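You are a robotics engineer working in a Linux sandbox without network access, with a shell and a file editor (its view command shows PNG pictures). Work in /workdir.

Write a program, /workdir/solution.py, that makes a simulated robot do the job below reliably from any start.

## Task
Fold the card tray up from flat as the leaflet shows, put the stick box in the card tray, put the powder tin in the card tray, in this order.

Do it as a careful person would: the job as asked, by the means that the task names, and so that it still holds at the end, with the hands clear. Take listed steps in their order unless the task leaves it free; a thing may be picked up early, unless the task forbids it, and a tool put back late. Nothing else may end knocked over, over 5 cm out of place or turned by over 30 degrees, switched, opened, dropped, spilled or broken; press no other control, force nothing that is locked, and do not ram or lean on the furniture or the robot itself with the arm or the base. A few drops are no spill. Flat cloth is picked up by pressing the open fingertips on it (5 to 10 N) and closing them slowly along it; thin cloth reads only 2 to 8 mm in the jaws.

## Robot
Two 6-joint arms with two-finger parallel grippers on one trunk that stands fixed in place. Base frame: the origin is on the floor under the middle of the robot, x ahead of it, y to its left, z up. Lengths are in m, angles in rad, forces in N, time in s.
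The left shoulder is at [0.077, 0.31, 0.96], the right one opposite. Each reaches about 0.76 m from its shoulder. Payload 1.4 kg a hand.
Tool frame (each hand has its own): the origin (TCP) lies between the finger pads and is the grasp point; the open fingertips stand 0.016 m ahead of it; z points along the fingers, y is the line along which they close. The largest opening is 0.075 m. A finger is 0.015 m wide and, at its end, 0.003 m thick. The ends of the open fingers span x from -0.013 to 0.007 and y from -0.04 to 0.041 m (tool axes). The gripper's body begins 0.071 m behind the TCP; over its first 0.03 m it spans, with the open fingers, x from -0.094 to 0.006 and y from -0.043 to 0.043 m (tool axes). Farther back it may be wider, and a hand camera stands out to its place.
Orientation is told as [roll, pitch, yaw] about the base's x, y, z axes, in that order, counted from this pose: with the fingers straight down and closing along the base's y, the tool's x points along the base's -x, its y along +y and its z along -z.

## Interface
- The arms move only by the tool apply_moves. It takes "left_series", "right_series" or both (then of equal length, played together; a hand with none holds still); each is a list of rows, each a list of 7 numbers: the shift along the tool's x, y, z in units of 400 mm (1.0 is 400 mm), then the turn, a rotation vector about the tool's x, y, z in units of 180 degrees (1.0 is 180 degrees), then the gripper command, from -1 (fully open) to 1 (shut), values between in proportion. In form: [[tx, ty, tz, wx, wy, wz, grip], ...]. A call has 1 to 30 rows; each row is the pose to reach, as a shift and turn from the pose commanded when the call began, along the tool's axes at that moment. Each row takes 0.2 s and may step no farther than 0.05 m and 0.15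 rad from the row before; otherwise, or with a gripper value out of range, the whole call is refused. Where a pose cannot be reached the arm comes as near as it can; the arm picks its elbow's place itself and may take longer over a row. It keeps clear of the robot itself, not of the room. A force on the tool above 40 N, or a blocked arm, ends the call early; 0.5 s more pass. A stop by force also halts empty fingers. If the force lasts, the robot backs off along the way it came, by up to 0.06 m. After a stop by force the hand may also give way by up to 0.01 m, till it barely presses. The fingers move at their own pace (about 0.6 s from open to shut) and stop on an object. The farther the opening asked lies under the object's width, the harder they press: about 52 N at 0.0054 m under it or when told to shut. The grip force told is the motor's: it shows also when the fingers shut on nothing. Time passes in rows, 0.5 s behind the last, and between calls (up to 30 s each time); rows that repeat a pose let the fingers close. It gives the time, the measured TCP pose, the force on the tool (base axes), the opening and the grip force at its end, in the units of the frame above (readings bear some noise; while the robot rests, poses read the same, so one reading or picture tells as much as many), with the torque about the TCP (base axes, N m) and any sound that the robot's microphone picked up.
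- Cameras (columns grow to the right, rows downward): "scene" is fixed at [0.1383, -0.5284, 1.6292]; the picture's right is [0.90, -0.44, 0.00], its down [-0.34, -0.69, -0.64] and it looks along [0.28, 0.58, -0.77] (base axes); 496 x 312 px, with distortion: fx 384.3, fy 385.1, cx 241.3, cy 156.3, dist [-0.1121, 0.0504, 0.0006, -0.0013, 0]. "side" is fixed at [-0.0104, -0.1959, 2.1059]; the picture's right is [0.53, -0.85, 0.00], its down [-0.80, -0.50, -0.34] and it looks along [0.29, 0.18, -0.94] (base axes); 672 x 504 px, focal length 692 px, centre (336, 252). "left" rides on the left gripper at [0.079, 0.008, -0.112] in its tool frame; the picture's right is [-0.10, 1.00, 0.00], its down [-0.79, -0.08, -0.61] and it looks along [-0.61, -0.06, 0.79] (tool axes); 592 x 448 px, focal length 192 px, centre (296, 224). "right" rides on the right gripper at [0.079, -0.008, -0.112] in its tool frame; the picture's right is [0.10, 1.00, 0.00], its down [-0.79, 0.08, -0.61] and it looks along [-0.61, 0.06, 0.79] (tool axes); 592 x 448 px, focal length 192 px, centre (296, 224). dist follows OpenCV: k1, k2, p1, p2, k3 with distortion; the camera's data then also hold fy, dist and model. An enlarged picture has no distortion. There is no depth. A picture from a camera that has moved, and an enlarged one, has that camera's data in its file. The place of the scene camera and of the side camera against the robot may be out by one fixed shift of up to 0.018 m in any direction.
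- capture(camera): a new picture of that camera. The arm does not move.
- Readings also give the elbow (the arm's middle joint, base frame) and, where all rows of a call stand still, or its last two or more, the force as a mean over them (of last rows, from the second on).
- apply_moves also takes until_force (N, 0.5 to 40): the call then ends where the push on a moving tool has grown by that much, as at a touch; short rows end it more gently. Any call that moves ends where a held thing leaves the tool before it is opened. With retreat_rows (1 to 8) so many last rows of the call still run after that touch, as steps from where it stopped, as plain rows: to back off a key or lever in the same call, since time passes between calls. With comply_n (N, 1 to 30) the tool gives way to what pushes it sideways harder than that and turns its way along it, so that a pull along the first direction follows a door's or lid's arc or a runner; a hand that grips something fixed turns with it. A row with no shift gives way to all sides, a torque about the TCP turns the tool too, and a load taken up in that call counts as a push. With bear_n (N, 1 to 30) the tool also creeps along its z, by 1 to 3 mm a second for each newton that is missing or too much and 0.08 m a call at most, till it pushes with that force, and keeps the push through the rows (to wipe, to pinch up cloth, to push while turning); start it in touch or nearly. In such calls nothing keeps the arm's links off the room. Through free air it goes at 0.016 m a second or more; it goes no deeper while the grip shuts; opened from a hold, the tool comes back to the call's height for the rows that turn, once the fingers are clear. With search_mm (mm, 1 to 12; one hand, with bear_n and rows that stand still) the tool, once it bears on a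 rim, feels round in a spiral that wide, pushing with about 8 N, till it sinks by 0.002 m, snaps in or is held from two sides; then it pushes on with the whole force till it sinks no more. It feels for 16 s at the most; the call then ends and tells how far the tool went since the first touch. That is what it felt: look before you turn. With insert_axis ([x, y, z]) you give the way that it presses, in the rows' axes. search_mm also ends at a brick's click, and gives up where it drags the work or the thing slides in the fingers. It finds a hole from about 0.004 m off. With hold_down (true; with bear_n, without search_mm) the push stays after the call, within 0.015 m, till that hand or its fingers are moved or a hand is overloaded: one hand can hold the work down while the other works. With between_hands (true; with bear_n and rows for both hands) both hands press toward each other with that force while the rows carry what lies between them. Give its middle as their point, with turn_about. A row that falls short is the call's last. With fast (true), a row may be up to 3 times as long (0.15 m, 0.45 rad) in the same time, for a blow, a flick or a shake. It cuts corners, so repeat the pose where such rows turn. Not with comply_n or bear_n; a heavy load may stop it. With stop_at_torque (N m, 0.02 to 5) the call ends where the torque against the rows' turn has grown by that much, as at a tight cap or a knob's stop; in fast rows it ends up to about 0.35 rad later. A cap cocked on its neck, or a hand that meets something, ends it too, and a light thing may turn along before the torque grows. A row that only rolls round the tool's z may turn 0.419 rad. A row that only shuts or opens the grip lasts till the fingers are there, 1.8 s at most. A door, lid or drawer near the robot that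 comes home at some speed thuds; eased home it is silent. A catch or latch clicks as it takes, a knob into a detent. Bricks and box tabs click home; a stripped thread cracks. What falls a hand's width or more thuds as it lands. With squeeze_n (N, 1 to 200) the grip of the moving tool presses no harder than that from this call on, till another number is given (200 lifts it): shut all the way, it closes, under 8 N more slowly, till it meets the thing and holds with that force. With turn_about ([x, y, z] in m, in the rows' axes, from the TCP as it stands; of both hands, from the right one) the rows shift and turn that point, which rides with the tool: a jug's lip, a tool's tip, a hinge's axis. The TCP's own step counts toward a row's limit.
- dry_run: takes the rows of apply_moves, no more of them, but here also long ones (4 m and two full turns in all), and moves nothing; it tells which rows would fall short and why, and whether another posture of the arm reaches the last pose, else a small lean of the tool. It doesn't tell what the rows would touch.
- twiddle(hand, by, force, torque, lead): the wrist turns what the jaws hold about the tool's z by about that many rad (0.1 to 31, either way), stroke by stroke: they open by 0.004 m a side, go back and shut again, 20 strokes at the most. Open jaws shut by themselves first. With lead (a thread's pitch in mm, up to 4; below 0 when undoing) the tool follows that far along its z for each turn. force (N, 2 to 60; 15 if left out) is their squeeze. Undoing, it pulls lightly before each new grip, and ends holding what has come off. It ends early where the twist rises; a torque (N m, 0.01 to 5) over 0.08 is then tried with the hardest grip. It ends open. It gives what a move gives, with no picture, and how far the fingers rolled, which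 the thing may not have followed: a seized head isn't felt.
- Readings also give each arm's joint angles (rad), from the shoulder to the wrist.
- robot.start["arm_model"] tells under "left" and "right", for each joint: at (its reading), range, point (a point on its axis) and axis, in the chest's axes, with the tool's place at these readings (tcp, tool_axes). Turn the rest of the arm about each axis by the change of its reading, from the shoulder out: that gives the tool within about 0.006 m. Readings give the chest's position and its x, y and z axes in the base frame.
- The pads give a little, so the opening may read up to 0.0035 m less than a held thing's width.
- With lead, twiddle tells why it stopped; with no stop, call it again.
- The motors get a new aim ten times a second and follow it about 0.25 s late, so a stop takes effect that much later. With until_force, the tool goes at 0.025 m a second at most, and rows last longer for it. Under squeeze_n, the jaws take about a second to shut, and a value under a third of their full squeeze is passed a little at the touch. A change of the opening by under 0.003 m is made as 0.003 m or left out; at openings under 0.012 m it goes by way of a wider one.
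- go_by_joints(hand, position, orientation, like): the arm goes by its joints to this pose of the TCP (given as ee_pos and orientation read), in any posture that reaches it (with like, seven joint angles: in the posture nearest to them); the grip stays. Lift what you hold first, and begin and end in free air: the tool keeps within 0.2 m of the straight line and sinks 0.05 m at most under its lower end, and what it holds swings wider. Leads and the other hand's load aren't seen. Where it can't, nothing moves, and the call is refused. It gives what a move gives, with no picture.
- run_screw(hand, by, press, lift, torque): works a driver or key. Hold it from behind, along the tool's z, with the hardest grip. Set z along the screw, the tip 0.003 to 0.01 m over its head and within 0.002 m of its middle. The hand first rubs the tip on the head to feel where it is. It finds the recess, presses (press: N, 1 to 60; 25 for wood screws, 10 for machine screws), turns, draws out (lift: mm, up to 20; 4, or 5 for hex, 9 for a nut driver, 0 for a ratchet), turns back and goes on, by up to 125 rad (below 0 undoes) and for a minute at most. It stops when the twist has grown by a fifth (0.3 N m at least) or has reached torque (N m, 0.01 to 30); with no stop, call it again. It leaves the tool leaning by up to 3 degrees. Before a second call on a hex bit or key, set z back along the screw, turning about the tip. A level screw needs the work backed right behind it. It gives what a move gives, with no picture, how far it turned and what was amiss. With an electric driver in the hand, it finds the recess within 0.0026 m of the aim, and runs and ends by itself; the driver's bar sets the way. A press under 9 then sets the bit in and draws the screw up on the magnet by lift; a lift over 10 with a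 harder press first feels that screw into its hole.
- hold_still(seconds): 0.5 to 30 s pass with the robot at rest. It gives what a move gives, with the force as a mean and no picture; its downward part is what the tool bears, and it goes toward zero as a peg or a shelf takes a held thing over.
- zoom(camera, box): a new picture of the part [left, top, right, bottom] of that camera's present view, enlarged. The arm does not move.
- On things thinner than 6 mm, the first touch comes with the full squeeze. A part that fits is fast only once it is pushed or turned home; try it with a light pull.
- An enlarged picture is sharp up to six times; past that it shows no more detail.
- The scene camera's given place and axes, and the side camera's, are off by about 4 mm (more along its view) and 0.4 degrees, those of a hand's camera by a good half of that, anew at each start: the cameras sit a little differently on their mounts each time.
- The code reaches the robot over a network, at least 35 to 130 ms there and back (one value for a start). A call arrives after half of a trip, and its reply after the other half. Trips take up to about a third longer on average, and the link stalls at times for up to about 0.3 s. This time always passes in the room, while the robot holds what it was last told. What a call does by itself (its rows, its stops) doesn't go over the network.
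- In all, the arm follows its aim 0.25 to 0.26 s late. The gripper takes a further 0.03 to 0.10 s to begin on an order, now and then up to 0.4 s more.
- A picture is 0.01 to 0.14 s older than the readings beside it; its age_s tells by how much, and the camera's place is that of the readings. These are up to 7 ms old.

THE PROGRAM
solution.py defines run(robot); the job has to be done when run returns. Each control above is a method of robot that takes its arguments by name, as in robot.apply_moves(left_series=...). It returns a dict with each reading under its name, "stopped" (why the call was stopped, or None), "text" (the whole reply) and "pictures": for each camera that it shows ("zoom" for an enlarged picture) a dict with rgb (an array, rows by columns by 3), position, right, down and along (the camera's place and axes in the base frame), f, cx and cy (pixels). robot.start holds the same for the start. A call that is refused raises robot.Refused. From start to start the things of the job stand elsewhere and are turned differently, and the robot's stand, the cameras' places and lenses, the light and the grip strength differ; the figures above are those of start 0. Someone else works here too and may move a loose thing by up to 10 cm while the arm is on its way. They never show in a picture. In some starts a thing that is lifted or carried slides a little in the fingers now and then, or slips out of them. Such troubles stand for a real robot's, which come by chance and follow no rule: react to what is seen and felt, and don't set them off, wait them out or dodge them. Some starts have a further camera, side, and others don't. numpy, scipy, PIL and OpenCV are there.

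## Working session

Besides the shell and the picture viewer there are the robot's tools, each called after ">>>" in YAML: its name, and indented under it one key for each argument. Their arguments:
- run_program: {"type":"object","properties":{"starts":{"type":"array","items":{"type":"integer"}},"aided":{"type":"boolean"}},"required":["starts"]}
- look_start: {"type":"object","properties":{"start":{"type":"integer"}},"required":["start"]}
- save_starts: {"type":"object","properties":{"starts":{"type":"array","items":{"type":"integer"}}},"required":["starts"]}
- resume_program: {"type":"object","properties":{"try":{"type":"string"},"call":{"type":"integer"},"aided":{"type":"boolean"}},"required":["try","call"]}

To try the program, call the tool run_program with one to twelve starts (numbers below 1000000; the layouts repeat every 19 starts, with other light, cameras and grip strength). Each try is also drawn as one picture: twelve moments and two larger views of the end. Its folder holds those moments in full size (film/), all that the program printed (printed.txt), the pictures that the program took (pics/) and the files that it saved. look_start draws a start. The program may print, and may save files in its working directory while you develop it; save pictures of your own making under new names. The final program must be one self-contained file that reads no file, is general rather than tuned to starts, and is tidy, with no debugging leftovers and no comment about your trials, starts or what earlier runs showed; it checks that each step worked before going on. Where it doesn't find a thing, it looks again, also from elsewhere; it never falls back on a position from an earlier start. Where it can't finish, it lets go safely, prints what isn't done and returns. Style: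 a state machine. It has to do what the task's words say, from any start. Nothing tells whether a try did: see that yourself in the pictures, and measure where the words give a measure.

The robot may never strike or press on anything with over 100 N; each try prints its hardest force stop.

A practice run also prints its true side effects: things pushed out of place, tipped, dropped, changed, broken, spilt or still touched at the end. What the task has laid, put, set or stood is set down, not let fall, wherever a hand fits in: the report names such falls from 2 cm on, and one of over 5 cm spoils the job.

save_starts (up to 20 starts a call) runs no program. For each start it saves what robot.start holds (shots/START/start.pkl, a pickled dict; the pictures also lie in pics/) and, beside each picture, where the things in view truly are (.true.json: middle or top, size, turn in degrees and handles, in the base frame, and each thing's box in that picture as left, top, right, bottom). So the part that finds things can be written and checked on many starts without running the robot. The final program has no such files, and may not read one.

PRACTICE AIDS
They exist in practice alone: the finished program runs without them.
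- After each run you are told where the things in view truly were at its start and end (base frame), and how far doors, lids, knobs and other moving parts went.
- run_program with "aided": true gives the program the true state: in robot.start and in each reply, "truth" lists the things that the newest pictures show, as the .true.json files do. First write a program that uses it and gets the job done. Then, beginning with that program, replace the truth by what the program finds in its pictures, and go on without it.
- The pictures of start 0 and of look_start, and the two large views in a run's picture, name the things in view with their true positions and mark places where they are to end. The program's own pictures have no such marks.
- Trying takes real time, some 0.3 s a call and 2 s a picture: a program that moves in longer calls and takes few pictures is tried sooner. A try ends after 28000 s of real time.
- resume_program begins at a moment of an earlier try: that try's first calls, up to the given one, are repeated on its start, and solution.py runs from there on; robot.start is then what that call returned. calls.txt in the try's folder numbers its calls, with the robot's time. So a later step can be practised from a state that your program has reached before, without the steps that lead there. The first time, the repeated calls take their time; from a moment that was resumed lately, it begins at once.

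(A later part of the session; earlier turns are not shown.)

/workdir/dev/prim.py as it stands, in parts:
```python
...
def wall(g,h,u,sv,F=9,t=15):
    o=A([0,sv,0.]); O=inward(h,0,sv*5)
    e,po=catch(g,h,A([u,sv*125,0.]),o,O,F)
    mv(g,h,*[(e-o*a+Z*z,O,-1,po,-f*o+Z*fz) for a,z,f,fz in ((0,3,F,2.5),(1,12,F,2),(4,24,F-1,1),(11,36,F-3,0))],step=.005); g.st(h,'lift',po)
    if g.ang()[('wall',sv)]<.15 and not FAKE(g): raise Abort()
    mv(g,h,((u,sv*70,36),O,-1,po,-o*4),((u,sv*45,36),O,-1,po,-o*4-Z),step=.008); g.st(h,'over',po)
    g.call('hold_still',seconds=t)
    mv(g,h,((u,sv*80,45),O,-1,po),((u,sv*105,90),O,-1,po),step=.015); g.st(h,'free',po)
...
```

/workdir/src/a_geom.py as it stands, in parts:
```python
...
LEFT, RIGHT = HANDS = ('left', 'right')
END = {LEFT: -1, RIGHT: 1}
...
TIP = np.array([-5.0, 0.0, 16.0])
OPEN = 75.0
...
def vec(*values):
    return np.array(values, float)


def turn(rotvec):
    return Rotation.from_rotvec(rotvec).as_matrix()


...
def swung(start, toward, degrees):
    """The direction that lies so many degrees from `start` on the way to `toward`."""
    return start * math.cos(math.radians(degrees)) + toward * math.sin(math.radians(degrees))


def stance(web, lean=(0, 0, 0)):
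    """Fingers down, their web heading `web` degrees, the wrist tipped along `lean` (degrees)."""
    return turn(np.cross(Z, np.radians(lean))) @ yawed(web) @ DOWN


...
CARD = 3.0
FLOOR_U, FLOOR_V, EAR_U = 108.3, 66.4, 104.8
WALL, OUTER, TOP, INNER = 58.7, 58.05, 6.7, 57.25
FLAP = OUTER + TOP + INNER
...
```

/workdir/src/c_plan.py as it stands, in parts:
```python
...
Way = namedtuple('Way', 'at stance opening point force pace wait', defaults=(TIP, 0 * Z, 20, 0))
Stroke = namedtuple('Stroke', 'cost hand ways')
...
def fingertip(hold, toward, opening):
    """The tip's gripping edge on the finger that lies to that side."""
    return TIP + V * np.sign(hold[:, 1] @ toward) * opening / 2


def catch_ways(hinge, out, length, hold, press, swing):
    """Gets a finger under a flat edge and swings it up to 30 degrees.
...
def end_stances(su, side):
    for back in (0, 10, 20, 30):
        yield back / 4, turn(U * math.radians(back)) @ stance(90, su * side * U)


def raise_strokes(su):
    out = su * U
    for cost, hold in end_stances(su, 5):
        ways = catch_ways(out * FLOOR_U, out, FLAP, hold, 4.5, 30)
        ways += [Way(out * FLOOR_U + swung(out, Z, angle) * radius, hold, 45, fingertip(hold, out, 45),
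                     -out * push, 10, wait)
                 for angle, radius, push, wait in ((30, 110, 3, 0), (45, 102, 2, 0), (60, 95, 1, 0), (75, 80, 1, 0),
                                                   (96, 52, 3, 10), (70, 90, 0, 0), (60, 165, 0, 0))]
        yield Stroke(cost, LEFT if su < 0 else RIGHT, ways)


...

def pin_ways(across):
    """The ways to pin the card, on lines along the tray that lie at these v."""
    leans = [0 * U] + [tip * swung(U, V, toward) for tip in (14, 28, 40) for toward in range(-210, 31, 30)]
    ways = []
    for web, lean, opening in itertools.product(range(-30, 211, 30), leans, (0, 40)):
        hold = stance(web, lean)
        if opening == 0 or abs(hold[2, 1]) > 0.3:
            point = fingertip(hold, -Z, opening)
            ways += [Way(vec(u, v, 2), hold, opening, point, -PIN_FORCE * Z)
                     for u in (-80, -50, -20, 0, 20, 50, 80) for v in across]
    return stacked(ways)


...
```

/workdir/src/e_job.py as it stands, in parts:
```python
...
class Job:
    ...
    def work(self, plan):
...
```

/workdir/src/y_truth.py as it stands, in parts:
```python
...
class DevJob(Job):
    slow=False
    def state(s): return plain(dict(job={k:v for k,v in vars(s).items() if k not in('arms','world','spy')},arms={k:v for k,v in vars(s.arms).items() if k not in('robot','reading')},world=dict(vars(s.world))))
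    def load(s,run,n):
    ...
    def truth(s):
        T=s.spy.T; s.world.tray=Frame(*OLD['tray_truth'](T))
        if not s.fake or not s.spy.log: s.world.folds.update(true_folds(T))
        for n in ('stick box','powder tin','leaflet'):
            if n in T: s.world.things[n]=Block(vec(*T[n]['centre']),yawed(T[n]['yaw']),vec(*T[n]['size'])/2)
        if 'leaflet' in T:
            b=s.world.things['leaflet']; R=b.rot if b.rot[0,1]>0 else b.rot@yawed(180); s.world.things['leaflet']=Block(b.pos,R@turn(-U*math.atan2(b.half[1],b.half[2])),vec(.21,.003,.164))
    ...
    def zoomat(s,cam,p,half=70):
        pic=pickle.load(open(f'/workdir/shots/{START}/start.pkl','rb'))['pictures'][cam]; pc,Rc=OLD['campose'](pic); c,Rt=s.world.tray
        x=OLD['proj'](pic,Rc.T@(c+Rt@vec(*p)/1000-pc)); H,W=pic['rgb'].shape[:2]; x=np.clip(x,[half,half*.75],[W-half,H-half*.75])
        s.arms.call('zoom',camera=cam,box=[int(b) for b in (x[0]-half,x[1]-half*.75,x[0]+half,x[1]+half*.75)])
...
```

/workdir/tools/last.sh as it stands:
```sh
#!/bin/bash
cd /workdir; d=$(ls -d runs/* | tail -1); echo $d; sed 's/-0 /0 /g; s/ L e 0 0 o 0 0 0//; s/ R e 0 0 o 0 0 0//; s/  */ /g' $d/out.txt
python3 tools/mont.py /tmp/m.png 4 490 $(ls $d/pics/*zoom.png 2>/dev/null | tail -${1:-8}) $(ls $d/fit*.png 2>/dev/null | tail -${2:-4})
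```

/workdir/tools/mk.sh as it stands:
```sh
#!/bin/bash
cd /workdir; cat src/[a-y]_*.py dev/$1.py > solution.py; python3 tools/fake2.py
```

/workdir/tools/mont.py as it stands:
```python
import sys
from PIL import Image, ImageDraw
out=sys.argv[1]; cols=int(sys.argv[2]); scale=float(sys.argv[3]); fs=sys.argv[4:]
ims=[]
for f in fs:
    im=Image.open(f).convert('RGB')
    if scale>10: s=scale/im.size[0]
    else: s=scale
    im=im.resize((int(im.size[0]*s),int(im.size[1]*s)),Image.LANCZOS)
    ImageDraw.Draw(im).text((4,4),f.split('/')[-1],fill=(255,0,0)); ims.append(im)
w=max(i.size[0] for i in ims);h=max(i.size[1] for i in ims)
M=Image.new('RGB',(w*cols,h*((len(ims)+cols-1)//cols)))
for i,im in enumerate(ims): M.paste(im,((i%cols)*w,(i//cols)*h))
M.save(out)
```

View /tmp/m.png

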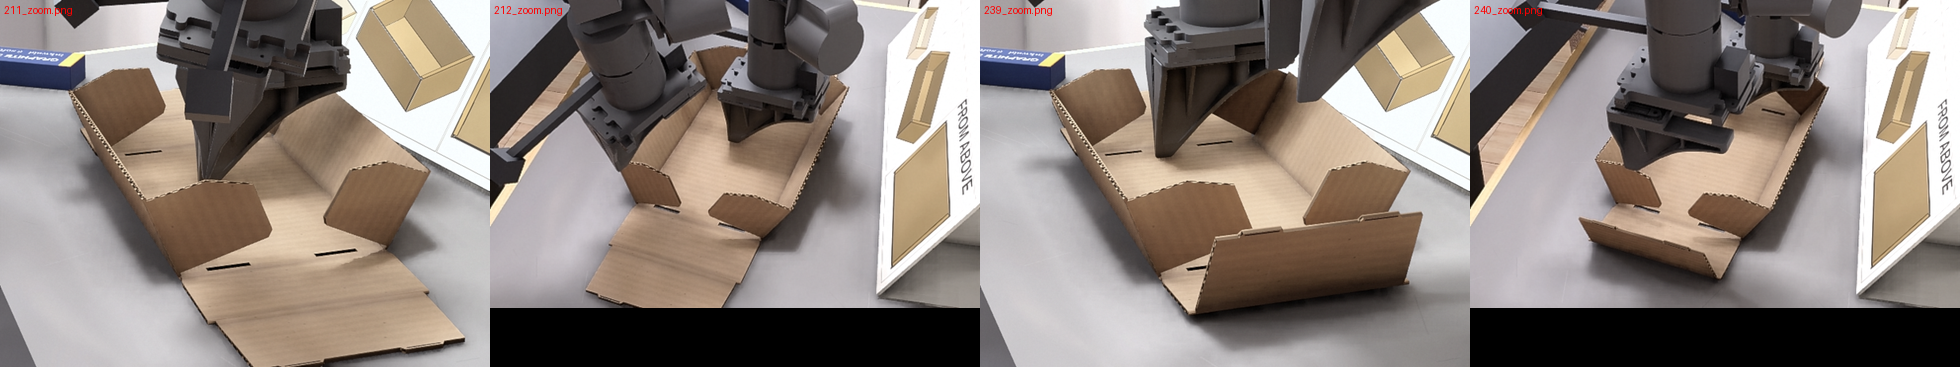

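```bash
cd /workdir
python3 - <<'E'
p='src/c_plan.py'; s=open(p).read()
a=s.index("def raise_strokes"); b=s.index("def pin_ways")
s=s[:a]+'''def bend_strokes(su):
    """Catches a flat end flap and bends its far half up."""
    out = su * U
    for cost, hold in end_stances(su, 5):
        ways = catch_ways(out * FLOOR_U, out, FLAP, hold, 4.5, 30)
        ways += [Way(out * FLOOR_U + swung(out, Z, angle) * radius, hold, 45, fingertip(hold, out, 45),
                     -out * push, 10, wait)
                 for angle, radius, push, wait in ((30, 110, 3, 0), (45, 102, 2, 0), (60, 95, 1, 0), (75, 80, 1, 4),
                                                   (45, 110, 0, 0), (50, 150, 0, 0))]
        yield Stroke(cost, LEFT if su < 0 else RIGHT, ways)


def on_flap(su, outer, bend, along, off=0):
    """A point of an inner wall, `off` mm before the face that ends up inside the tray."""
    out, top = su * U, min(0.7 * bend, 90)
    return (out * FLOOR_U + Z * CARD / 2 + OUTER * swung(out, Z, outer) + TOP * swung(out, Z, outer + top)
            + along * swung(out, Z, outer + bend) + off * swung(out, Z, outer + bend - 90))


def raise_strokes(su, folds):
    """Grips the bent-up inner wall and swings the end wall upright by it."""
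    out, start = su * U, folds['outer', su]
    for (cost, upright), tip in itertools.product(end_stances(su, 0), (30, 20, 10)):
        def grip(outer, lean, opening=0, ahead=0, up=0, push=0, pace=12, wait=0):
            return Way(on_flap(su, outer, 90 + lean - outer, 26) + ahead * out + up * Z,
                       turn(-su * V * math.radians(lean)) @ upright, opening, TIP,
                       push * swung(out, Z, outer + 90), pace, wait)

        yield Stroke(cost + (30 - tip) / 4, LEFT if su < 0 else RIGHT,
                     [grip(start, 0, 64, 20, 62), grip(start, 0, 64, 20), grip(start, 0, pace=4, wait=0.5),
                      grip(max(start, 30), 0, push=2), grip(max(start, 50), tip / 3, push=2),
                      grip(72, tip * 2 / 3, push=2), grip(92, tip, push=2, wait=10), grip(55, 5),
                      grip(55, 5, 45, pace=1, wait=0.5), grip(55, 5, 45, 0, 55)])


def roll_strokes(su, folds):
    """Rolls the inner wall over with one finger, then pinches the double wall till its tabs take."""
    out, outer, bend = su * U, folds['outer', su], folds['top', su] + folds['inner', su]
    for cost, hold in end_stances(su, 0):
        def press(outer, bend, off=3, up=0, push=0, opening=60, pace=8):
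            return Way(on_flap(su, outer, bend, 36, off) + up * Z, hold, opening, fingertip(hold, -out, opening),
                       push * swung(out, Z, outer + bend + 90), pace)

        ways = [press(outer, bend, 25, 45, pace=20), press(outer, bend, 25, pace=20), press(outer, bend),
                press((outer + 90) / 2, bend + 10, push=1), press(90, max(bend + 20, 65), push=2), press(90, 90, push=3)]
        for angle in (105, 120, 132, 143, 153, 162, 171):
            at = on_flap(su, 90, angle, 36, 2)
            gap = FLOOR_U + 2 - at @ out + max(0, 135 - angle) / 2
            ways.append(Way(at, hold, gap, fingertip(hold, -out, gap), -Z * 5 * math.sin(math.radians(angle)), 5))
        ways.append(Way(out * (FLOOR_U - 3.3) + Z * 22, hold, 0, pace=5, wait=1))
        yield Stroke(cost, LEFT if su < 0 else RIGHT, ways)


'''+s[b:]
open(p,'w').write(s)
E
cat > dev/e9.py <<'E'
STATE=('040_start16',194); START=16
def exp(g):
    f=g.world.folds
    g.work(raise_strokes(1,f),1)
    if g.fake: f['outer',1]=50; f['top',1]=40
    g.truth()
    g.each=lambda h,i: i in (2,3,5,7,9,11) and g.zoomat('side',(90,0,40),60)
    g.work(roll_strokes(1,f),1)
    g.zoomat('side',(0,0,20),110); g.zoomat('scene',(0,0,20),80)
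E
tools/mk.sh e9
```

```text
PLAN 11 right [189   0  40] 90 [0 0] pin [-50   0   2] 91 [-12  -7] 0
PLAN 10 right [167   0  91] 90 [0 0] pin [-50   0   2] 120 [0 0] 0
calls 246 rows 283 1.9 s
```

>>> resume_program:
  try: "040_start16"
  call: 194
  aided: true

```text
start 16: the program crashed; ended at 651 s after 52 calls; force stops 0; side effects: card tray is still touched; card tray right inner is still touched; picture: runs/041_start16/film.png
truly, at the start (base frame, m): card tray middle [0.376, 0.059, 0.743], turned -70.0 degrees; stick box middle [0.294, 0.352, 0.753], turned 146.0 degrees; card tray inside top [0.379, 0.06, 0.745], turned -70.0 degrees; powder tin middle [0.504, -0.207, 0.764], turned -92.0 degrees; card tray left outer wall middle [0.329, 0.189, 0.743], turned to 0.0 degrees (shut 90.0, open 0.0); card tray left wall top middle [0.319, 0.219, 0.743], turned to 0.0 degrees (shut 90.0, open 0.0); card tray left inner wall middle [0.308, 0.249, 0.743], turned to 0.0 degrees (shut 90.0, open 0.0); card tray left back ear middle [0.419, 0.217, 0.743], turned to 0.0 degrees (shut 90.0, open 0.0); card tray left front ear middle [0.242, 0.154, 0.743], turned to 0.0 degrees (shut 90.0, open 0.0); card tray back wall middle [0.466, 0.091, 0.743], turned to 0.0 degrees (shut 90.0, open 0.0); card tray front wall middle [0.285, 0.027, 0.743], turned to 0.0 degrees (shut 90.0, open 0.0); leaflet middle [0.62, 0.127, 0.874], turned -80.0 degrees; card tray right outer wall middle [0.422, -0.071, 0.743], turned to 0.0 degrees (shut 90.0, open 0.0); card tray right back ear middle [0.51, -0.036, 0.743], turned to 0.0 degrees (shut 90.0, open 0.0); card tray right front ear middle [0.332, -0.1, 0.743], turned to 0.0 degrees (shut 90.0, open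 0.0); card tray right wall top middle [0.433, -0.101, 0.743], turned to 0.0 degrees (shut 90.0, open 0.0)
truly, at the end (base frame, m): card tray middle [0.377, 0.04, 0.743], turned -91.0 degrees; stick box middle [0.294, 0.352, 0.753], turned 146.0 degrees; card tray inside top [0.381, 0.04, 0.745], turned -91.0 degrees; powder tin middle [0.504, -0.207, 0.764], turned -92.0 degrees; card tray right wall top middle [0.376, -0.053, 0.801], turned to 69.0 degrees (shut 90.0, open 0.0); card tray right inner wall middle [0.376, -0.021, 0.804], turned to 4.2 degrees (shut 90.0, open 0.0); card tray right outer wall middle [0.375, -0.062, 0.772], turned to 101.1 degrees (shut 90.0, open 0.0); card tray right front ear middle [0.317, -0.04, 0.775], turned to 143.3 degrees (shut 90.0, open 0.0); card tray right back ear middle [0.434, -0.041, 0.775], turned to 143.4 degrees (shut 90.0, open 0.0); card tray left front ear middle [0.331, 0.154, 0.779], turned to 75.6 degrees (shut 90.0, open 0.0); card tray front wall middle [0.301, 0.042, 0.771], turned to 71.6 degrees (shut 90.0, open 0.0); card tray left back ear middle [0.427, 0.152, 0.779], turned to 76.2 degrees (shut 90.0, open 0.0); card tray left outer wall middle [0.379, 0.178, 0.744], turned to 0.4 degrees (shut 90.0, open 0.0); card tray back wall middle [0.453, 0.039, 0.771], turned to 71.3 degrees (shut 90.0, open 0.0); card tray left wall top middle [0.379, 0.21, 0.744], turned to 1.1 degrees (shut 90.0, open 0.0); card tray left inner wall middle [0.38, 0.242, 0.745], turned to 0.1 degrees (shut 90.0, open 0.0)
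truly, parts that move: card tray left outer wall turns from 90 (shut) to 0 (open) degrees: 0 at the start, 0 to 0.7 on the way, 0.4 at the end; card tray left wall top turns from 90 (shut) to 0 (open) degrees: 0 at the start, 0 to 1.2 on the way, 1.1 at the end; card tray left inner wall turns from 90 (shut) to 0 (open) degrees: 0 at the start, 0 to 0.1 on the way, 0.1 at the end; card tray left back ear turns from 90 (shut) to 0 (open) degrees: 0 at the start, 0 to 76.4 on the way, 76.2 at the end; card tray left front ear turns from 90 (shut) to 0 (open) degrees: 0 at the start, 0 to 129.6 on the way, 75.6 at the end; card tray back wall turns from 90 (shut) to 0 (open) degrees: 0 at the start, 0 to 71.7 on the way, 71.3 at the end; card tray front wall turns from 90 (shut) to 0 (open) degrees: 0 at the start, 0 to 119.4 on the way, 71.6 at the end; card tray right outer wall turns from 90 (shut) to 0 (open) degrees: 0 at the start, -0.9 to 101.6 on the way, 101.1 at the end
Traceback (most recent call last):
  File "solution.py", line 734, in run
    if not g.fake: pickle.dump(spy.log,open('log.pkl','wb'))
                   ~~~~~~~~~~~^^^^^^^^^^^^^^^^^^^^^^^^^^^^^^
AttributeError: Can't get local object 'exp.<locals>.<lambda>'
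```

```bash
cd /workdir && tools/last.sh 8 0 | sed 's/L e 76 76 o 0 1 0//'
```

```text
runs/041_start16
PLAN 11 right [189 0 40] 90 [0 0] pin [-50 0 2] 91 [-12 -7] 0
199 look l 135 0.39 [ 3 -4 3] [ 0. -0.3 0.3] True
206 r [169 0 40] [-1 -2 1] F [ 3 -4 1] w2 W 68 61  R e 79 73 o 3 73 13
207 r [161 0 63] [ 1 -1 -1] F [ 0 2 -4] w2 W 68 61  R e 79 73 o 23 60 8
208 r [145 0 79] [ 3 -2 -1] F [ 7 -5 -1] w2 W 68 61  R e 79 73 o 42 47 6
209 r [123 0 89] [ 7 -1 0] F [ 9 -7 0] w2 W 68 61  R e 79 73 o 60 36 3
211 r [101 0 92] [ 8 -2 4] F [ 7 -4 2] w2 W 68 59  R e 85 84 o 80 23 0
212 r [140 0 82] [5 0 0] F [-3 5 0] w2 W 68 59  R e 79 73 o 47 45 5
214 r [140 0 82] [ 6 -1 0] F [ 0 0 -1] w44 W 68 59  R e 79 73 o 45 45 5
215 r [140 0 137] [ 2 -1 -2] F [ 0 -1 -3] w44 W 68 59  R e 79 73 o 45 45 5
PLAN 10 right [173 0 87] 90 [0 0] pin [-50 0 2] 120 [0 0] 0
223 look r 136 0.44 [2 0 6] [ 2.1 2.8 -1.1] True
225 look r 84 0.34 [-3 1 0] [ 2.1 -0.8 -1.6] True
226 r [151 0 85] [ 0 -2 -1] F [ 2 -5 0] w60 W 68 59  R e 79 73 o 45 45 6
227 r [109 0 92] [-2 -3 -1] F [ 3 -1 0] w60 W 68 59  R e 79 74 o 63 59 8
228 r [70 0 79] [ 1 -2 0] F [ 7 -7 3] w59 W 68 60  R e 100 104 o 84 64 10
230 r [66 0 66] [-3 -2 7] F [ 2 -4 8] w60 W 70 63  R e 113 118 o 91 61 14
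232 r [67 0 54] [-11 -2 12] F [0 0 9] w60 W 74 68  R e 128 134 o 98 58 17
233 r [69 0 44] [-15 -2 20] F [ 2 -2 13] w49 W 74 68  R e 128 135 o 99 57 20
235 r [74 0 37] [-18 -1 26] F [ 4 -6 15] w38 W 75 68  R e 129 136 o 99 57 21
236 r [78 0 32] [-20 0 31] F [-1 1 15] w32 W 74 69  R e 133 138 o 99 61 15
238 r [83 0 28] [-22 0 34] F [-3 1 18] w28 W 74 70  R e 138 141 o 100 65 10
239 r [89 0 26] [-23 0 35] F [-3 1 17] w22 W 73 71  R e 142 143 o 101 67 7
241 r [94 0 24] [-24 0 37] F [-4 4 15] w17 W 72 72  R e 143 144 o 102 67 6
243 r [105 0 22] [-22 1 38] F [-3 1 13] w0 W 72 71  R e 143 143 o 101 69 4
```

View /tmp/m.png

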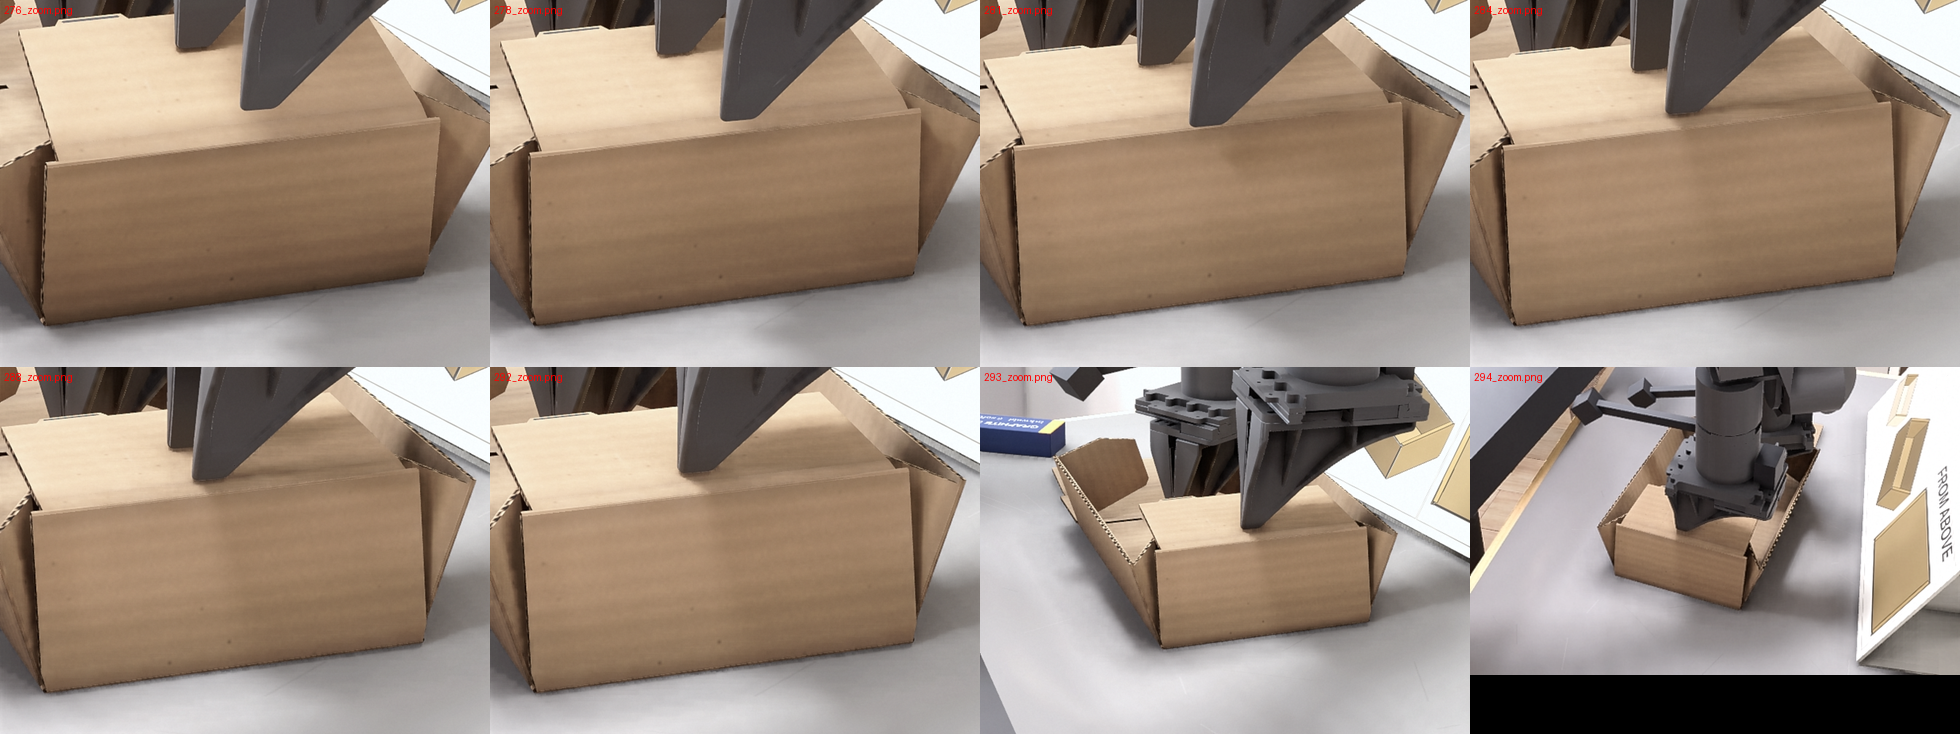

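```bash
cd /workdir
python3 - <<'E'
p='src/c_plan.py'; s=open(p).read()
s=s.replace("""                      grip(max(start, 30), 0, push=2), grip(max(start, 50), tip / 3, push=2),
                      grip(72, tip * 2 / 3, push=2), grip(92, tip, push=2, wait=10), grip(55, 5),
                      grip(55, 5, 45, pace=1, wait=0.5), grip(55, 5, 45, 0, 55)])""",
"""                      grip(0, tip, wait=10), grip(35, tip, push=2), grip(72, tip, push=2, wait=3), grip(38, 8),
                      grip(38, 8, 30, pace=1, wait=0.5), grip(38, 8, 30, 0, 55)])""")
s=s.replace("(30, 20, 10)):","(40, 30, 20)):").replace("cost + (30 - tip) / 4","cost + (40 - tip) / 1")
a=s.index("        def press(outer"); b=s.index("        ways.append(Way(out * (FLOOR_U - 3.3)")
s=s[:a]+'''        def press(outer, bend, off=2, up=0, down=0, opening=66, pace=6):
            return Way(on_flap(su, outer, bend, 40, off) + up * Z, hold, opening, fingertip(hold, -out, opening),
                       -down * Z, pace)

        ways = [press(outer, bend, 25, 45, pace=20), press(outer, bend, 25, 4, pace=20), press(outer, bend, 3, 4),
                press((outer + 62) / 2, bend + 10, 3, 3, 1), press(60, 90, down=3), press(63, 105, down=4),
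                press(66, 118, down=5), press(72, 128, down=5, opening=60)]
        for outer_to, angle, gap in ((78, 138, 48), (83, 146, 38), (87, 154, 29), (90, 162, 22), (90, 171, 15)):
            ways.append(press(outer_to, angle, 1, down=6 * math.sin(math.radians(angle)), opening=gap, pace=4))
'''+s[b:]
s=s.replace("out * (FLOOR_U - 3.3) + Z * 22","out * (FLOOR_U - 3.3) + Z * 19")
open(p,'w').write(s)
p='src/y_truth.py'; s=open(p).read()
s=s.replace("if k not in('arms','world','spy')","if k not in('arms','world','spy','each','truth')")
open(p,'w').write(s)
E
sed -i 's/i in (2,3,5,7,9,11)/i in (2,3,4,5,7,9)/; s/f\[.outer.,1\]=50; f\[.top.,1\]=40/f["outer",1]=35; f["top",1]=55/' dev/e9.py; tools/mk.sh e9
```

```text
PLAN -4 right [189   0  40] 90 [  0 -20] pin [-50   0   2] 114 [-37   0] 40
PLAN 11 right [177   0  88] 90 [0 0] pin [-80   0   2] 90 [0 0] 0
calls 246 rows 296 2.1 s
```

```bash
cd /workdir && python3 - <<'E'
p='src/c_plan.py'; s=open(p).read()
s=s.replace("def raise_strokes(su, folds):","def raise_strokes(su, folds, pre=False):")
s=s.replace("(40, 30, 20)):","(45, 35) if pre else (30, 20)):")
s=s.replace("""                      grip(0, tip, wait=10), grip(35, tip, push=2), grip(72, tip, push=2, wait=3), grip(38, 8),
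                      grip(38, 8, 30, pace=1, wait=0.5), grip(38, 8, 30, 0, 55)])""",
"""                      ] + ([grip(0, tip, push=-4, wait=10), grip(0, 0), grip(0, 0, 30, 4, pace=1, wait=0.5), grip(0, 0, 30, 4, 55)] if pre else
                      [grip(35, tip, push=2), grip(72, tip, push=2, wait=3), grip(38, 8),
                      grip(38, 8, 30, pace=1, wait=0.5), grip(38, 8, 30, 0, 55)]))""").replace("cost + (40 - tip) / 1","cost + (45 - tip) / 2")
open(p,'w').write(s)
E
sed -i 's/^    g.work(raise_strokes(1,f),1)/    g.work(raise_strokes(1,f,True),2,None); g.truth(); g.work(raise_strokes(1,f),2)/' dev/e9.py; tools/mk.sh e9
```

```text
PLAN 15 right [189   0  40] 90 [  0 -20]
PLAN 2 right [189   0  40] 90 [0 0] pin [-50   0   2] 0 [-27   0] 0
PLAN 11 right [177   0  88] 90 [0 0] pin [-80   0   2] 90 [0 0] 0
calls 257 rows 334 2.0 s
```

>>> resume_program:
  try: "040_start16"
  call: 194
  aided: true

```text
start 16: the program ran to its end; ended at 671 s after 63 calls; force stops 0; side effects: card tray is still touched; card tray right roll is still touched; picture: runs/042_start16/film.png
truly, at the start (base frame, m): card tray middle [0.376, 0.059, 0.743], turned -70.0 degrees; stick box middle [0.294, 0.352, 0.753], turned 146.0 degrees; card tray inside top [0.379, 0.06, 0.745], turned -70.0 degrees; powder tin middle [0.504, -0.207, 0.764], turned -92.0 degrees; card tray left outer wall middle [0.329, 0.189, 0.743], turned to 0.0 degrees (shut 90.0, open 0.0); card tray left wall top middle [0.319, 0.219, 0.743], turned to 0.0 degrees (shut 90.0, open 0.0); card tray left inner wall middle [0.308, 0.249, 0.743], turned to 0.0 degrees (shut 90.0, open 0.0); card tray left back ear middle [0.419, 0.217, 0.743], turned to 0.0 degrees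 (shut 90.0, open 0.0); card tray left front ear middle [0.242, 0.154, 0.743], turned to 0.0 degrees (shut 90.0, open 0.0); card tray back wall middle [0.466, 0.091, 0.743], turned to 0.0 degrees (shut 90.0, open 0.0); card tray front wall middle [0.285, 0.027, 0.743], turned to 0.0 degrees (shut 90.0, open 0.0); leaflet middle [0.62, 0.127, 0.874], turned -80.0 degrees; card tray right outer wall middle [0.422, -0.071, 0.743], turned to 0.0 degrees (shut 90.0, open 0.0); card tray right back ear middle [0.51, -0.036, 0.743], turned to 0.0 degrees (shut 90.0, open 0.0); card tray right front ear middle [0.332, -0.1, 0.743], turned to 0.0 degrees (shut 90.0, open 0.0); card tray right wall top middle [0.433, -0.101, 0.743], turned to 0.0 degrees (shut 90.0, open 0.0)
truly, at the end (base frame, m): card tray middle [0.379, 0.04, 0.743], turned -90.0 degrees; stick box middle [0.294, 0.352, 0.753], turned 146.0 degrees; card tray inside top [0.383, 0.04, 0.745], turned -90.0 degrees; powder tin middle [0.504, -0.207, 0.764], turned -92.0 degrees; card tray right wall top middle [0.379, -0.062, 0.802], turned to 82.5 degrees (shut 90.0, open 0.0); card tray right inner wall middle [0.379, -0.031, 0.803], turned to 2.8 degrees (shut 90.0, open 0.0); card tray right outer wall middle [0.379, -0.067, 0.772], turned to 92.2 degrees (shut 90.0, open 0.0); card tray left front ear middle [0.337, 0.152, 0.774], turned to 75.3 degrees (shut 90.0, open 0.0); card tray left outer wall middle [0.379, 0.178, 0.743], turned to 0.2 degrees (shut 90.0, open 0.0); card tray right front ear middle [0.337, -0.055, 0.774], turned to 109.1 degrees (shut 90.0, open 0.0); card tray left back ear middle [0.427, 0.152, 0.779], turned to 75.9 degrees (shut 90.0, open 0.0); card tray right back ear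 middle [0.438, -0.041, 0.775], turned to 143.2 degrees (shut 90.0, open 0.0); card tray left wall top middle [0.378, 0.21, 0.744], turned to 1.0 degrees (shut 90.0, open 0.0); card tray front wall middle [0.309, 0.04, 0.772], turned to 83.0 degrees (shut 90.0, open 0.0); card tray back wall middle [0.455, 0.04, 0.771], turned to 71.0 degrees (shut 90.0, open 0.0); card tray left inner wall middle [0.378, 0.242, 0.744], turned to 0.1 degrees (shut 90.0, open 0.0)
truly, parts that move: card tray left outer wall turns from 90 (shut) to 0 (open) degrees: 0 at the start, 0 to 0.4 on the way, 0.2 at the end; card tray left wall top turns from 90 (shut) to 0 (open) degrees: 0 at the start, 0 to 1.1 on the way, 1 at the end; card tray left inner wall turns from 90 (shut) to 0 (open) degrees: 0 at the start, 0 to 0.1 on the way, 0.1 at the end; card tray left back ear turns from 90 (shut) to 0 (open) degrees: 0 at the start, 0 to 76.2 on the way, 75.9 at the end; card tray left front ear turns from 90 (shut) to 0 (open) degrees: 0 at the start, 0 to 75.6 on the way, 75.3 at the end; card tray back wall turns from 90 (shut) to 0 (open) degrees: 0 at the start, 0 to 86.4 on the way, 71 at the end; card tray front wall turns from 90 (shut) to 0 (open) degrees: 0 at the start, 0 to 88.4 on the way, 83 at the end; card tray right outer wall turns from 90 (shut) to 0 (open) degrees: 0 at the start, 0 to 92.2 on the way, 92.2 at the end
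```

```bash
cd /workdir && tools/last.sh 8 0 | sed 's/L e 7. 7. o . . .//'
```

```text
runs/042_start16
PLAN 15 right [189 0 40] 90 [ 0 -20]
205 r [148 0 27] [-5 0 16] F [ 3 -2 10] w2 W 76 60  R e 114 78 o 10 107 18 MOVED [3 5 0] -0.5 0
206 r [169 0 33] [-1 1 3] F [-3 2 -1] w2 W 71 60  R e 79 73 o 0 78 12 MOVED [2 2 1] 0.8 0
208 r [173 0 33] [-1 -1 -1] F [-3 1 -1] w30 W 71 60  R e 79 73 o 5 62 8 MOVED [2 2 0] 0.8 0
209 r [173 0 88] [ 1 -1 -1] F [ 0 0 -2] w30 W 71 60  R e 79 73 o 5 62 8 MOVED [2 2 0] 0.8 0
PLAN 2 right [189 0 39] 90 [0 0] pin [-50 0 2] 0 [-27 0] 0
215 look r 104 0.33 [-6 -1 3] [ 1.2 -0.4 -2.1] True
217 look r 86 0.36 [-4 0 1] [ 1.5 -1.7 -2.2] True
220 r [147 0 66] [ 1 -1 -2] F [ 6 -4 0] w2 W 71 60  R e 79 73 o 27 73 10
222 r [116 0 88] [ 4 -2 1] F [ 8 -4 1] w2 W 71 60  R e 79 73 o 61 47 4
223 r [152 0 70] [ 2 0 -1] F [-7 9 -1] w2 W 71 60  R e 79 73 o 31 60 7
225 r [152 0 70] [ 2 -1 -2] F [0 0 0] w30 W 71 60  R e 79 73 o 31 60 7
226 r [152 0 125] [ 1 -1 -2] F [ 1 -1 -2] w30 W 71 60  R e 79 73 o 31 60 7
PLAN 13 right [178 0 85] 90 [0 0] pin [-80 0 2] 90 [0 0] 0
234 look r 139 0.35 [ 3 -1 5] [ 2.1 2.9 -1. ] True
236 look r 97 0.44 [-4 -1 4] [ 1.6 0.8 -1.8] True
237 r [156 0 82] [ 0 -2 -2] F [ 2 -4 1] w66 W 71 60  R e 79 73 o 31 60 7
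238 r [127 0 88] [ 1 -4 -4] F [ 2 -2 0] w66 W 71 60  R e 79 73 o 42 73 9
239 r [100 0 79] [ 4 -4 -2] F [ 6 -7 4] w66 W 71 61  R e 79 86 o 53 86 12
241 r [91 0 68] [ 2 -4 7] F [ 4 -3 8] w66 W 70 62  R e 94 100 o 62 86 12
243 r [86 0 57] [-7 -3 13] F [ 2 -3 11] w66 W 73 66  R e 116 124 o 74 85 12
245 r [82 0 47] [-13 -4 17] F [ 3 -6 11] w60 W 79 74  R e 134 144 o 83 84 12
247 r [81 0 37] [-17 -4 24] F [ 5 -6 15] w48 W 84 81  R e 143 156 o 87 84 12
248 r [82 0 30] [-13 -4 29] F [ 5 -5 16] w40 W 86 85  R e 147 163 o 90 82 14
250 r [84 0 25] [-9 -4 36] F [ 5 -2 21] w31 W 88 86  R e 114 165 o 91 85 10
251 r [88 0 22] [-6 -4 39] F [ 1 2 20] w24 W 88 86  R e 110 164 o 91 87 7
253 r [94 0 20] [-5 -3 42] F [ 0 2 21] w17 W 86 84  R e 109 161 o 90 89 5
255 r [105 0 19] [-4 -2 44] F [-1 1 19] w0 W 83 71  R e 109 143 o 92 83 3
```

View /tmp/m.png

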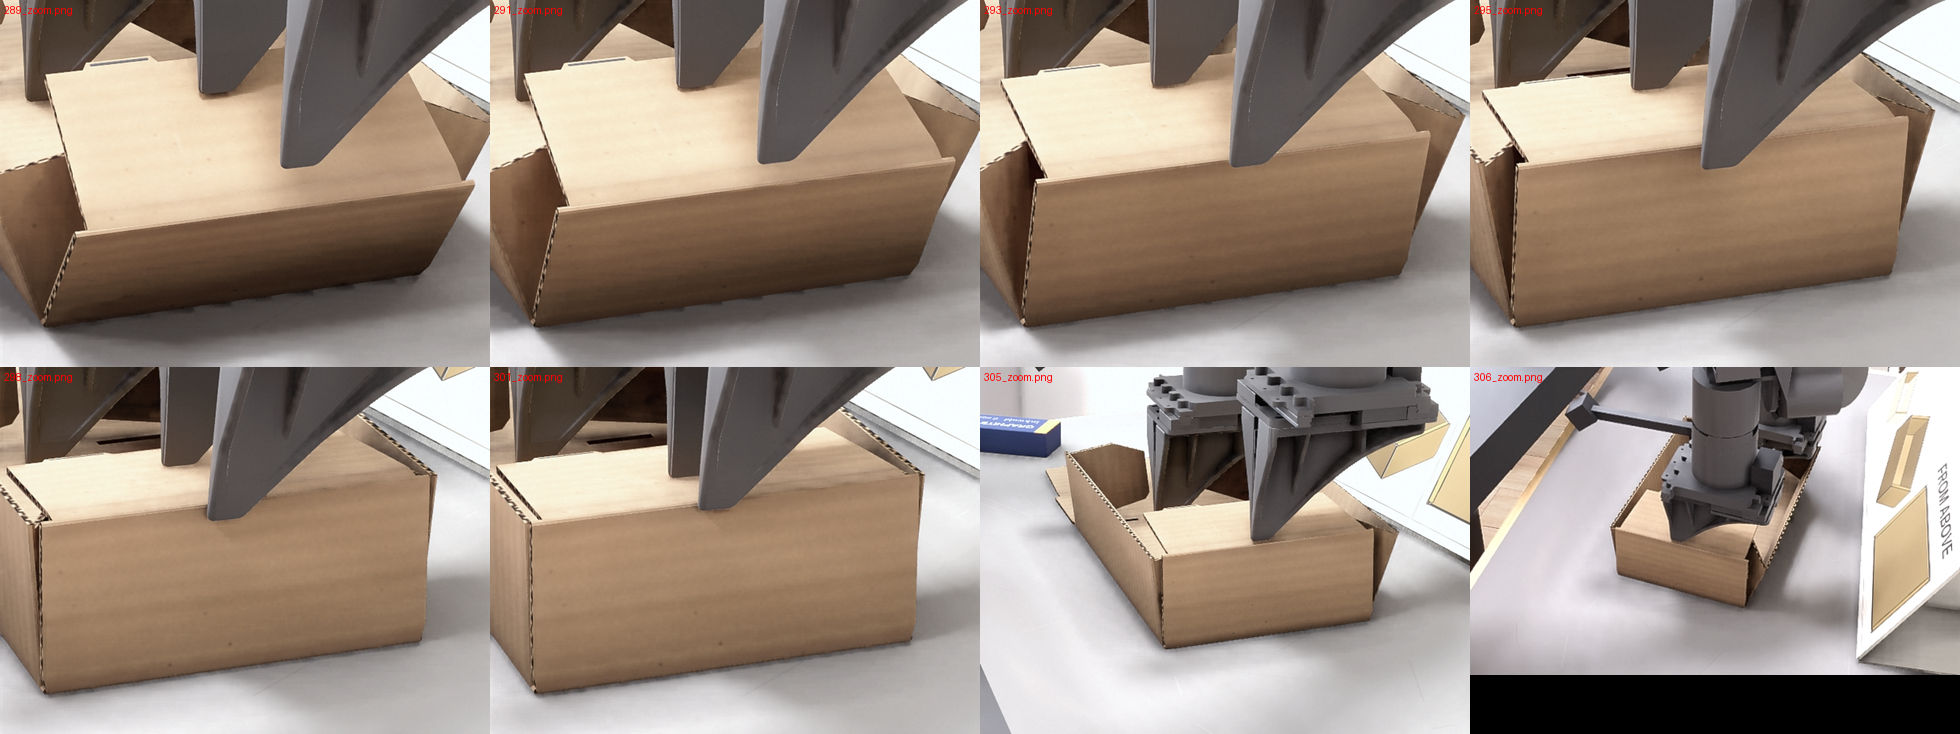

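```bash
cd /workdir
cat > dev/e9.py <<'E'
STATE=('037_start16',69); START=16
def deep_strokes(sv, folds):
    out, start = sv * V, folds['wall', sv]
    for hand, u, side, lean in itertools.product(HANDS, (75, 50, 20), (0, 15), (10, 0)):
        hold = turn(V * END[hand] * math.radians(side)) @ stance(90 + 90 * END[hand], lean * out)
        def edge(angle, r, off, up=0, push=0, wait=0, op=OPEN):
            return Way(vec(END[hand] * u, sv * FLOOR_V, up+1.5) + r * swung(out, Z, angle)+off*swung(out,Z,angle-90), hold, op,
                       fingertip(hold, out, op), push * swung(out, Z, angle + 90), 5 if push else 15, wait)
        ways = [edge(start,58,16,60),edge(start,58,16,-10),edge(start,58,2,-16,.5),edge(90,42,2,0,4),edge(115,42,2,0,6,op=50),edge(125,42,2,0,7,op=50),
                edge(135,42,2,0,8,op=50),edge(145,42,2,0,10,op=50),edge(155,42,2,0,13,15,op=50),edge(135,42,2,0,6),edge(110,42,2,0,2),edge(80,42,6),edge(80,42,12,50)]
        yield Stroke(side / 5 + (10 - lean) / 5, hand, ways)
def exp(g):
    f=g.world.folds
    g.each=lambda h,i: i in (4,6,8) and g.zoomat('side',(-60,40,30),60)
    g.work(deep_strokes(1,f),4)
    g.zoomat('side',(0,0,20),110)
E
tools/mk.sh e9
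```

```text
PLAN 11 left [-75 108  35] 0 [-15  10] pin [20  0  2] 60 [ 32 -18] 40
calls 90 rows 112 2.4 s
```

>>> resume_program:
  try: "037_start16"
  call: 69
  aided: true

```text
start 16: the program ran to its end; ended at 231 s after 21 calls; force stops 0; side effects: card tray is still touched; picture: runs/043_start16/film.png
truly, at the start (base frame, m): card tray middle [0.376, 0.059, 0.743], turned -70.0 degrees; stick box middle [0.294, 0.352, 0.753], turned 146.0 degrees; card tray inside top [0.379, 0.06, 0.745], turned -70.0 degrees; powder tin middle [0.504, -0.207, 0.764], turned -92.0 degrees; card tray left outer wall middle [0.329, 0.189, 0.743], turned to 0.0 degrees (shut 90.0, open 0.0); card tray left wall top middle [0.319, 0.219, 0.743], turned to 0.0 degrees (shut 90.0, open 0.0); card tray left inner wall middle [0.308, 0.249, 0.743], turned to 0.0 degrees (shut 90.0, open 0.0); card tray left back ear middle [0.419, 0.217, 0.743], turned to 0.0 degrees (shut 90.0, open 0.0); card tray left front ear middle [0.242, 0.154, 0.743], turned to 0.0 degrees (shut 90.0, open 0.0); card tray back wall middle [0.466, 0.091, 0.743], turned to 0.0 degrees (shut 90.0, open 0.0); card tray front wall middle [0.285, 0.027, 0.743], turned to 0.0 degrees (shut 90.0, open 0.0); leaflet middle [0.62, 0.127, 0.874], turned -80.0 degrees; card tray right outer wall middle [0.422, -0.071, 0.743], turned to 0.0 degrees (shut 90.0, open 0.0); card tray right back ear middle [0.51, -0.036, 0.743], turned to 0.0 degrees (shut 90.0, open 0.0); card tray right front ear middle [0.332, -0.1, 0.743], turned to 0.0 degrees (shut 90.0, open 0.0); card tray right wall top middle [0.433, -0.101, 0.743], turned to 0.0 degrees (shut 90.0, open 0.0)
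truly, at the end (base frame, m): card tray middle [0.364, 0.039, 0.743], turned -87.0 degrees; stick box middle [0.294, 0.352, 0.753], turned 146.0 degrees; card tray inside top [0.368, 0.04, 0.745], turned -87.0 degrees; powder tin middle [0.504, -0.207, 0.764], turned -92.0 degrees; card tray back wall middle [0.444, 0.044, 0.769], turned to 61.8 degrees (shut 90.0, open 0.0); card tray front wall middle [0.281, 0.035, 0.767], turned to 54.3 degrees (shut 90.0, open 0.0); card tray left back ear middle [0.436, 0.178, 0.768], turned to -0.0 degrees (shut 90.0, open 0.0); card tray right outer wall middle [0.371, -0.098, 0.743], turned to 0.2 degrees (shut 90.0, open 0.0); card tray left outer wall middle [0.357, 0.177, 0.743], turned to 0.1 degrees (shut 90.0, open 0.0); card tray right back ear middle [0.451, -0.091, 0.768], turned to -0.0 degrees (shut 90.0, open 0.0); card tray left wall top middle [0.355, 0.209, 0.743], turned to 0.0 degrees (shut 90.0, open 0.0); card tray right front ear middle [0.289, -0.1, 0.766], turned to 0.2 degrees (shut 90.0, open 0.0); card tray right wall top middle [0.373, -0.13, 0.744], turned to 0.0 degrees (shut 90.0, open 0.0); card tray left front ear middle [0.274, 0.169, 0.766], turned to 0.0 degrees (shut 90.0, open 0.0); card tray left inner wall middle [0.353, 0.241, 0.744], turned to -0.0 degrees (shut 90.0, open 0.0); leaflet middle [0.62, 0.127, 0.874], turned -80.0 degrees
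truly, parts that move: card tray left outer wall turns from 90 (shut) to 0 (open) degrees: 0 at the start, 0 to 0.6 on the way, 0.1 at the end; card tray left wall top turns from 90 (shut) to 0 (open) degrees: 0 at the start, 0 to 0 on the way, 0 at the end; card tray left inner wall turns from 90 (shut) to 0 (open) degrees: 0 at the start, 0 to 0 on the way, -0 at the end; card tray left back ear turns from 90 (shut) to 0 (open) degrees: 0 at the start, 0 to 0 on the way, -0 at the end; card tray left front ear turns from 90 (shut) to 0 (open) degrees: 0 at the start, 0 to 0 on the way, 0 at the end; card tray back wall turns from 90 (shut) to 0 (open) degrees: 0 at the start, 0 to 101.2 on the way, 61.8 at the end; card tray front wall turns from 90 (shut) to 0 (open) degrees: 0 at the start, 0 to 94.3 on the way, 54.3 at the end; card tray right outer wall turns from 90 (shut) to 0 (open) degrees: 0 at the start, 0 to 0.6 on the way, 0.2 at the end
```

```bash
cd /workdir && tools/last.sh 8 0
```

```text
runs/043_start16
PLAN 11 left [-75 108 35] 0 [-15 10] pin [20 0 2] 60 [ 32 -18] 40
77 look l 54 0.22 [-3 -4 1] [-0.6 -1.3 -0.6] True
78 l [-75 44 37] [-2 5 2] F [ 3 14 2] w51 W 54 101 MOVED [ 0 -2 0] 1.3 0
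79 l [-75 38 33] [-1 12 2] F [ 0 10 5] w50 W 54 101 MOVED [ 0 -2 0] 1.3 0
81 l [-75 33 27] [ 0 17 3] F [-1 9 7] w51 W 54 101 MOVED [ 0 -2 0] 1.3 0
83 l [-75 29 21] [ 0 22 -1] F [-2 7 8] w51 W 54 101 MOVED [ 0 -2 0] 1.3 0
85 l [-75 38 33] [ -3 8 -10] F [ 1 11 -4] w75 W 54 98 MOVED [ 0 -6 0] 4.2 0
86 l [-75 54 42] [-5 -1 -5] F [-1 -2 -2] w75 W 54 87 MOVED [ 0 -6 0] 4.2 0
88 l [-75 80 42] [-2 1 -1] F [ 1 1 -1] w75 W 54 62 MOVED [ 0 -6 0] 4.2 0
89 l [-75 86 91] [-3 -1 -2] F [ 0 -3 -3] w75 W 54 62 MOVED [ 0 -6 0] 4.2 0
```

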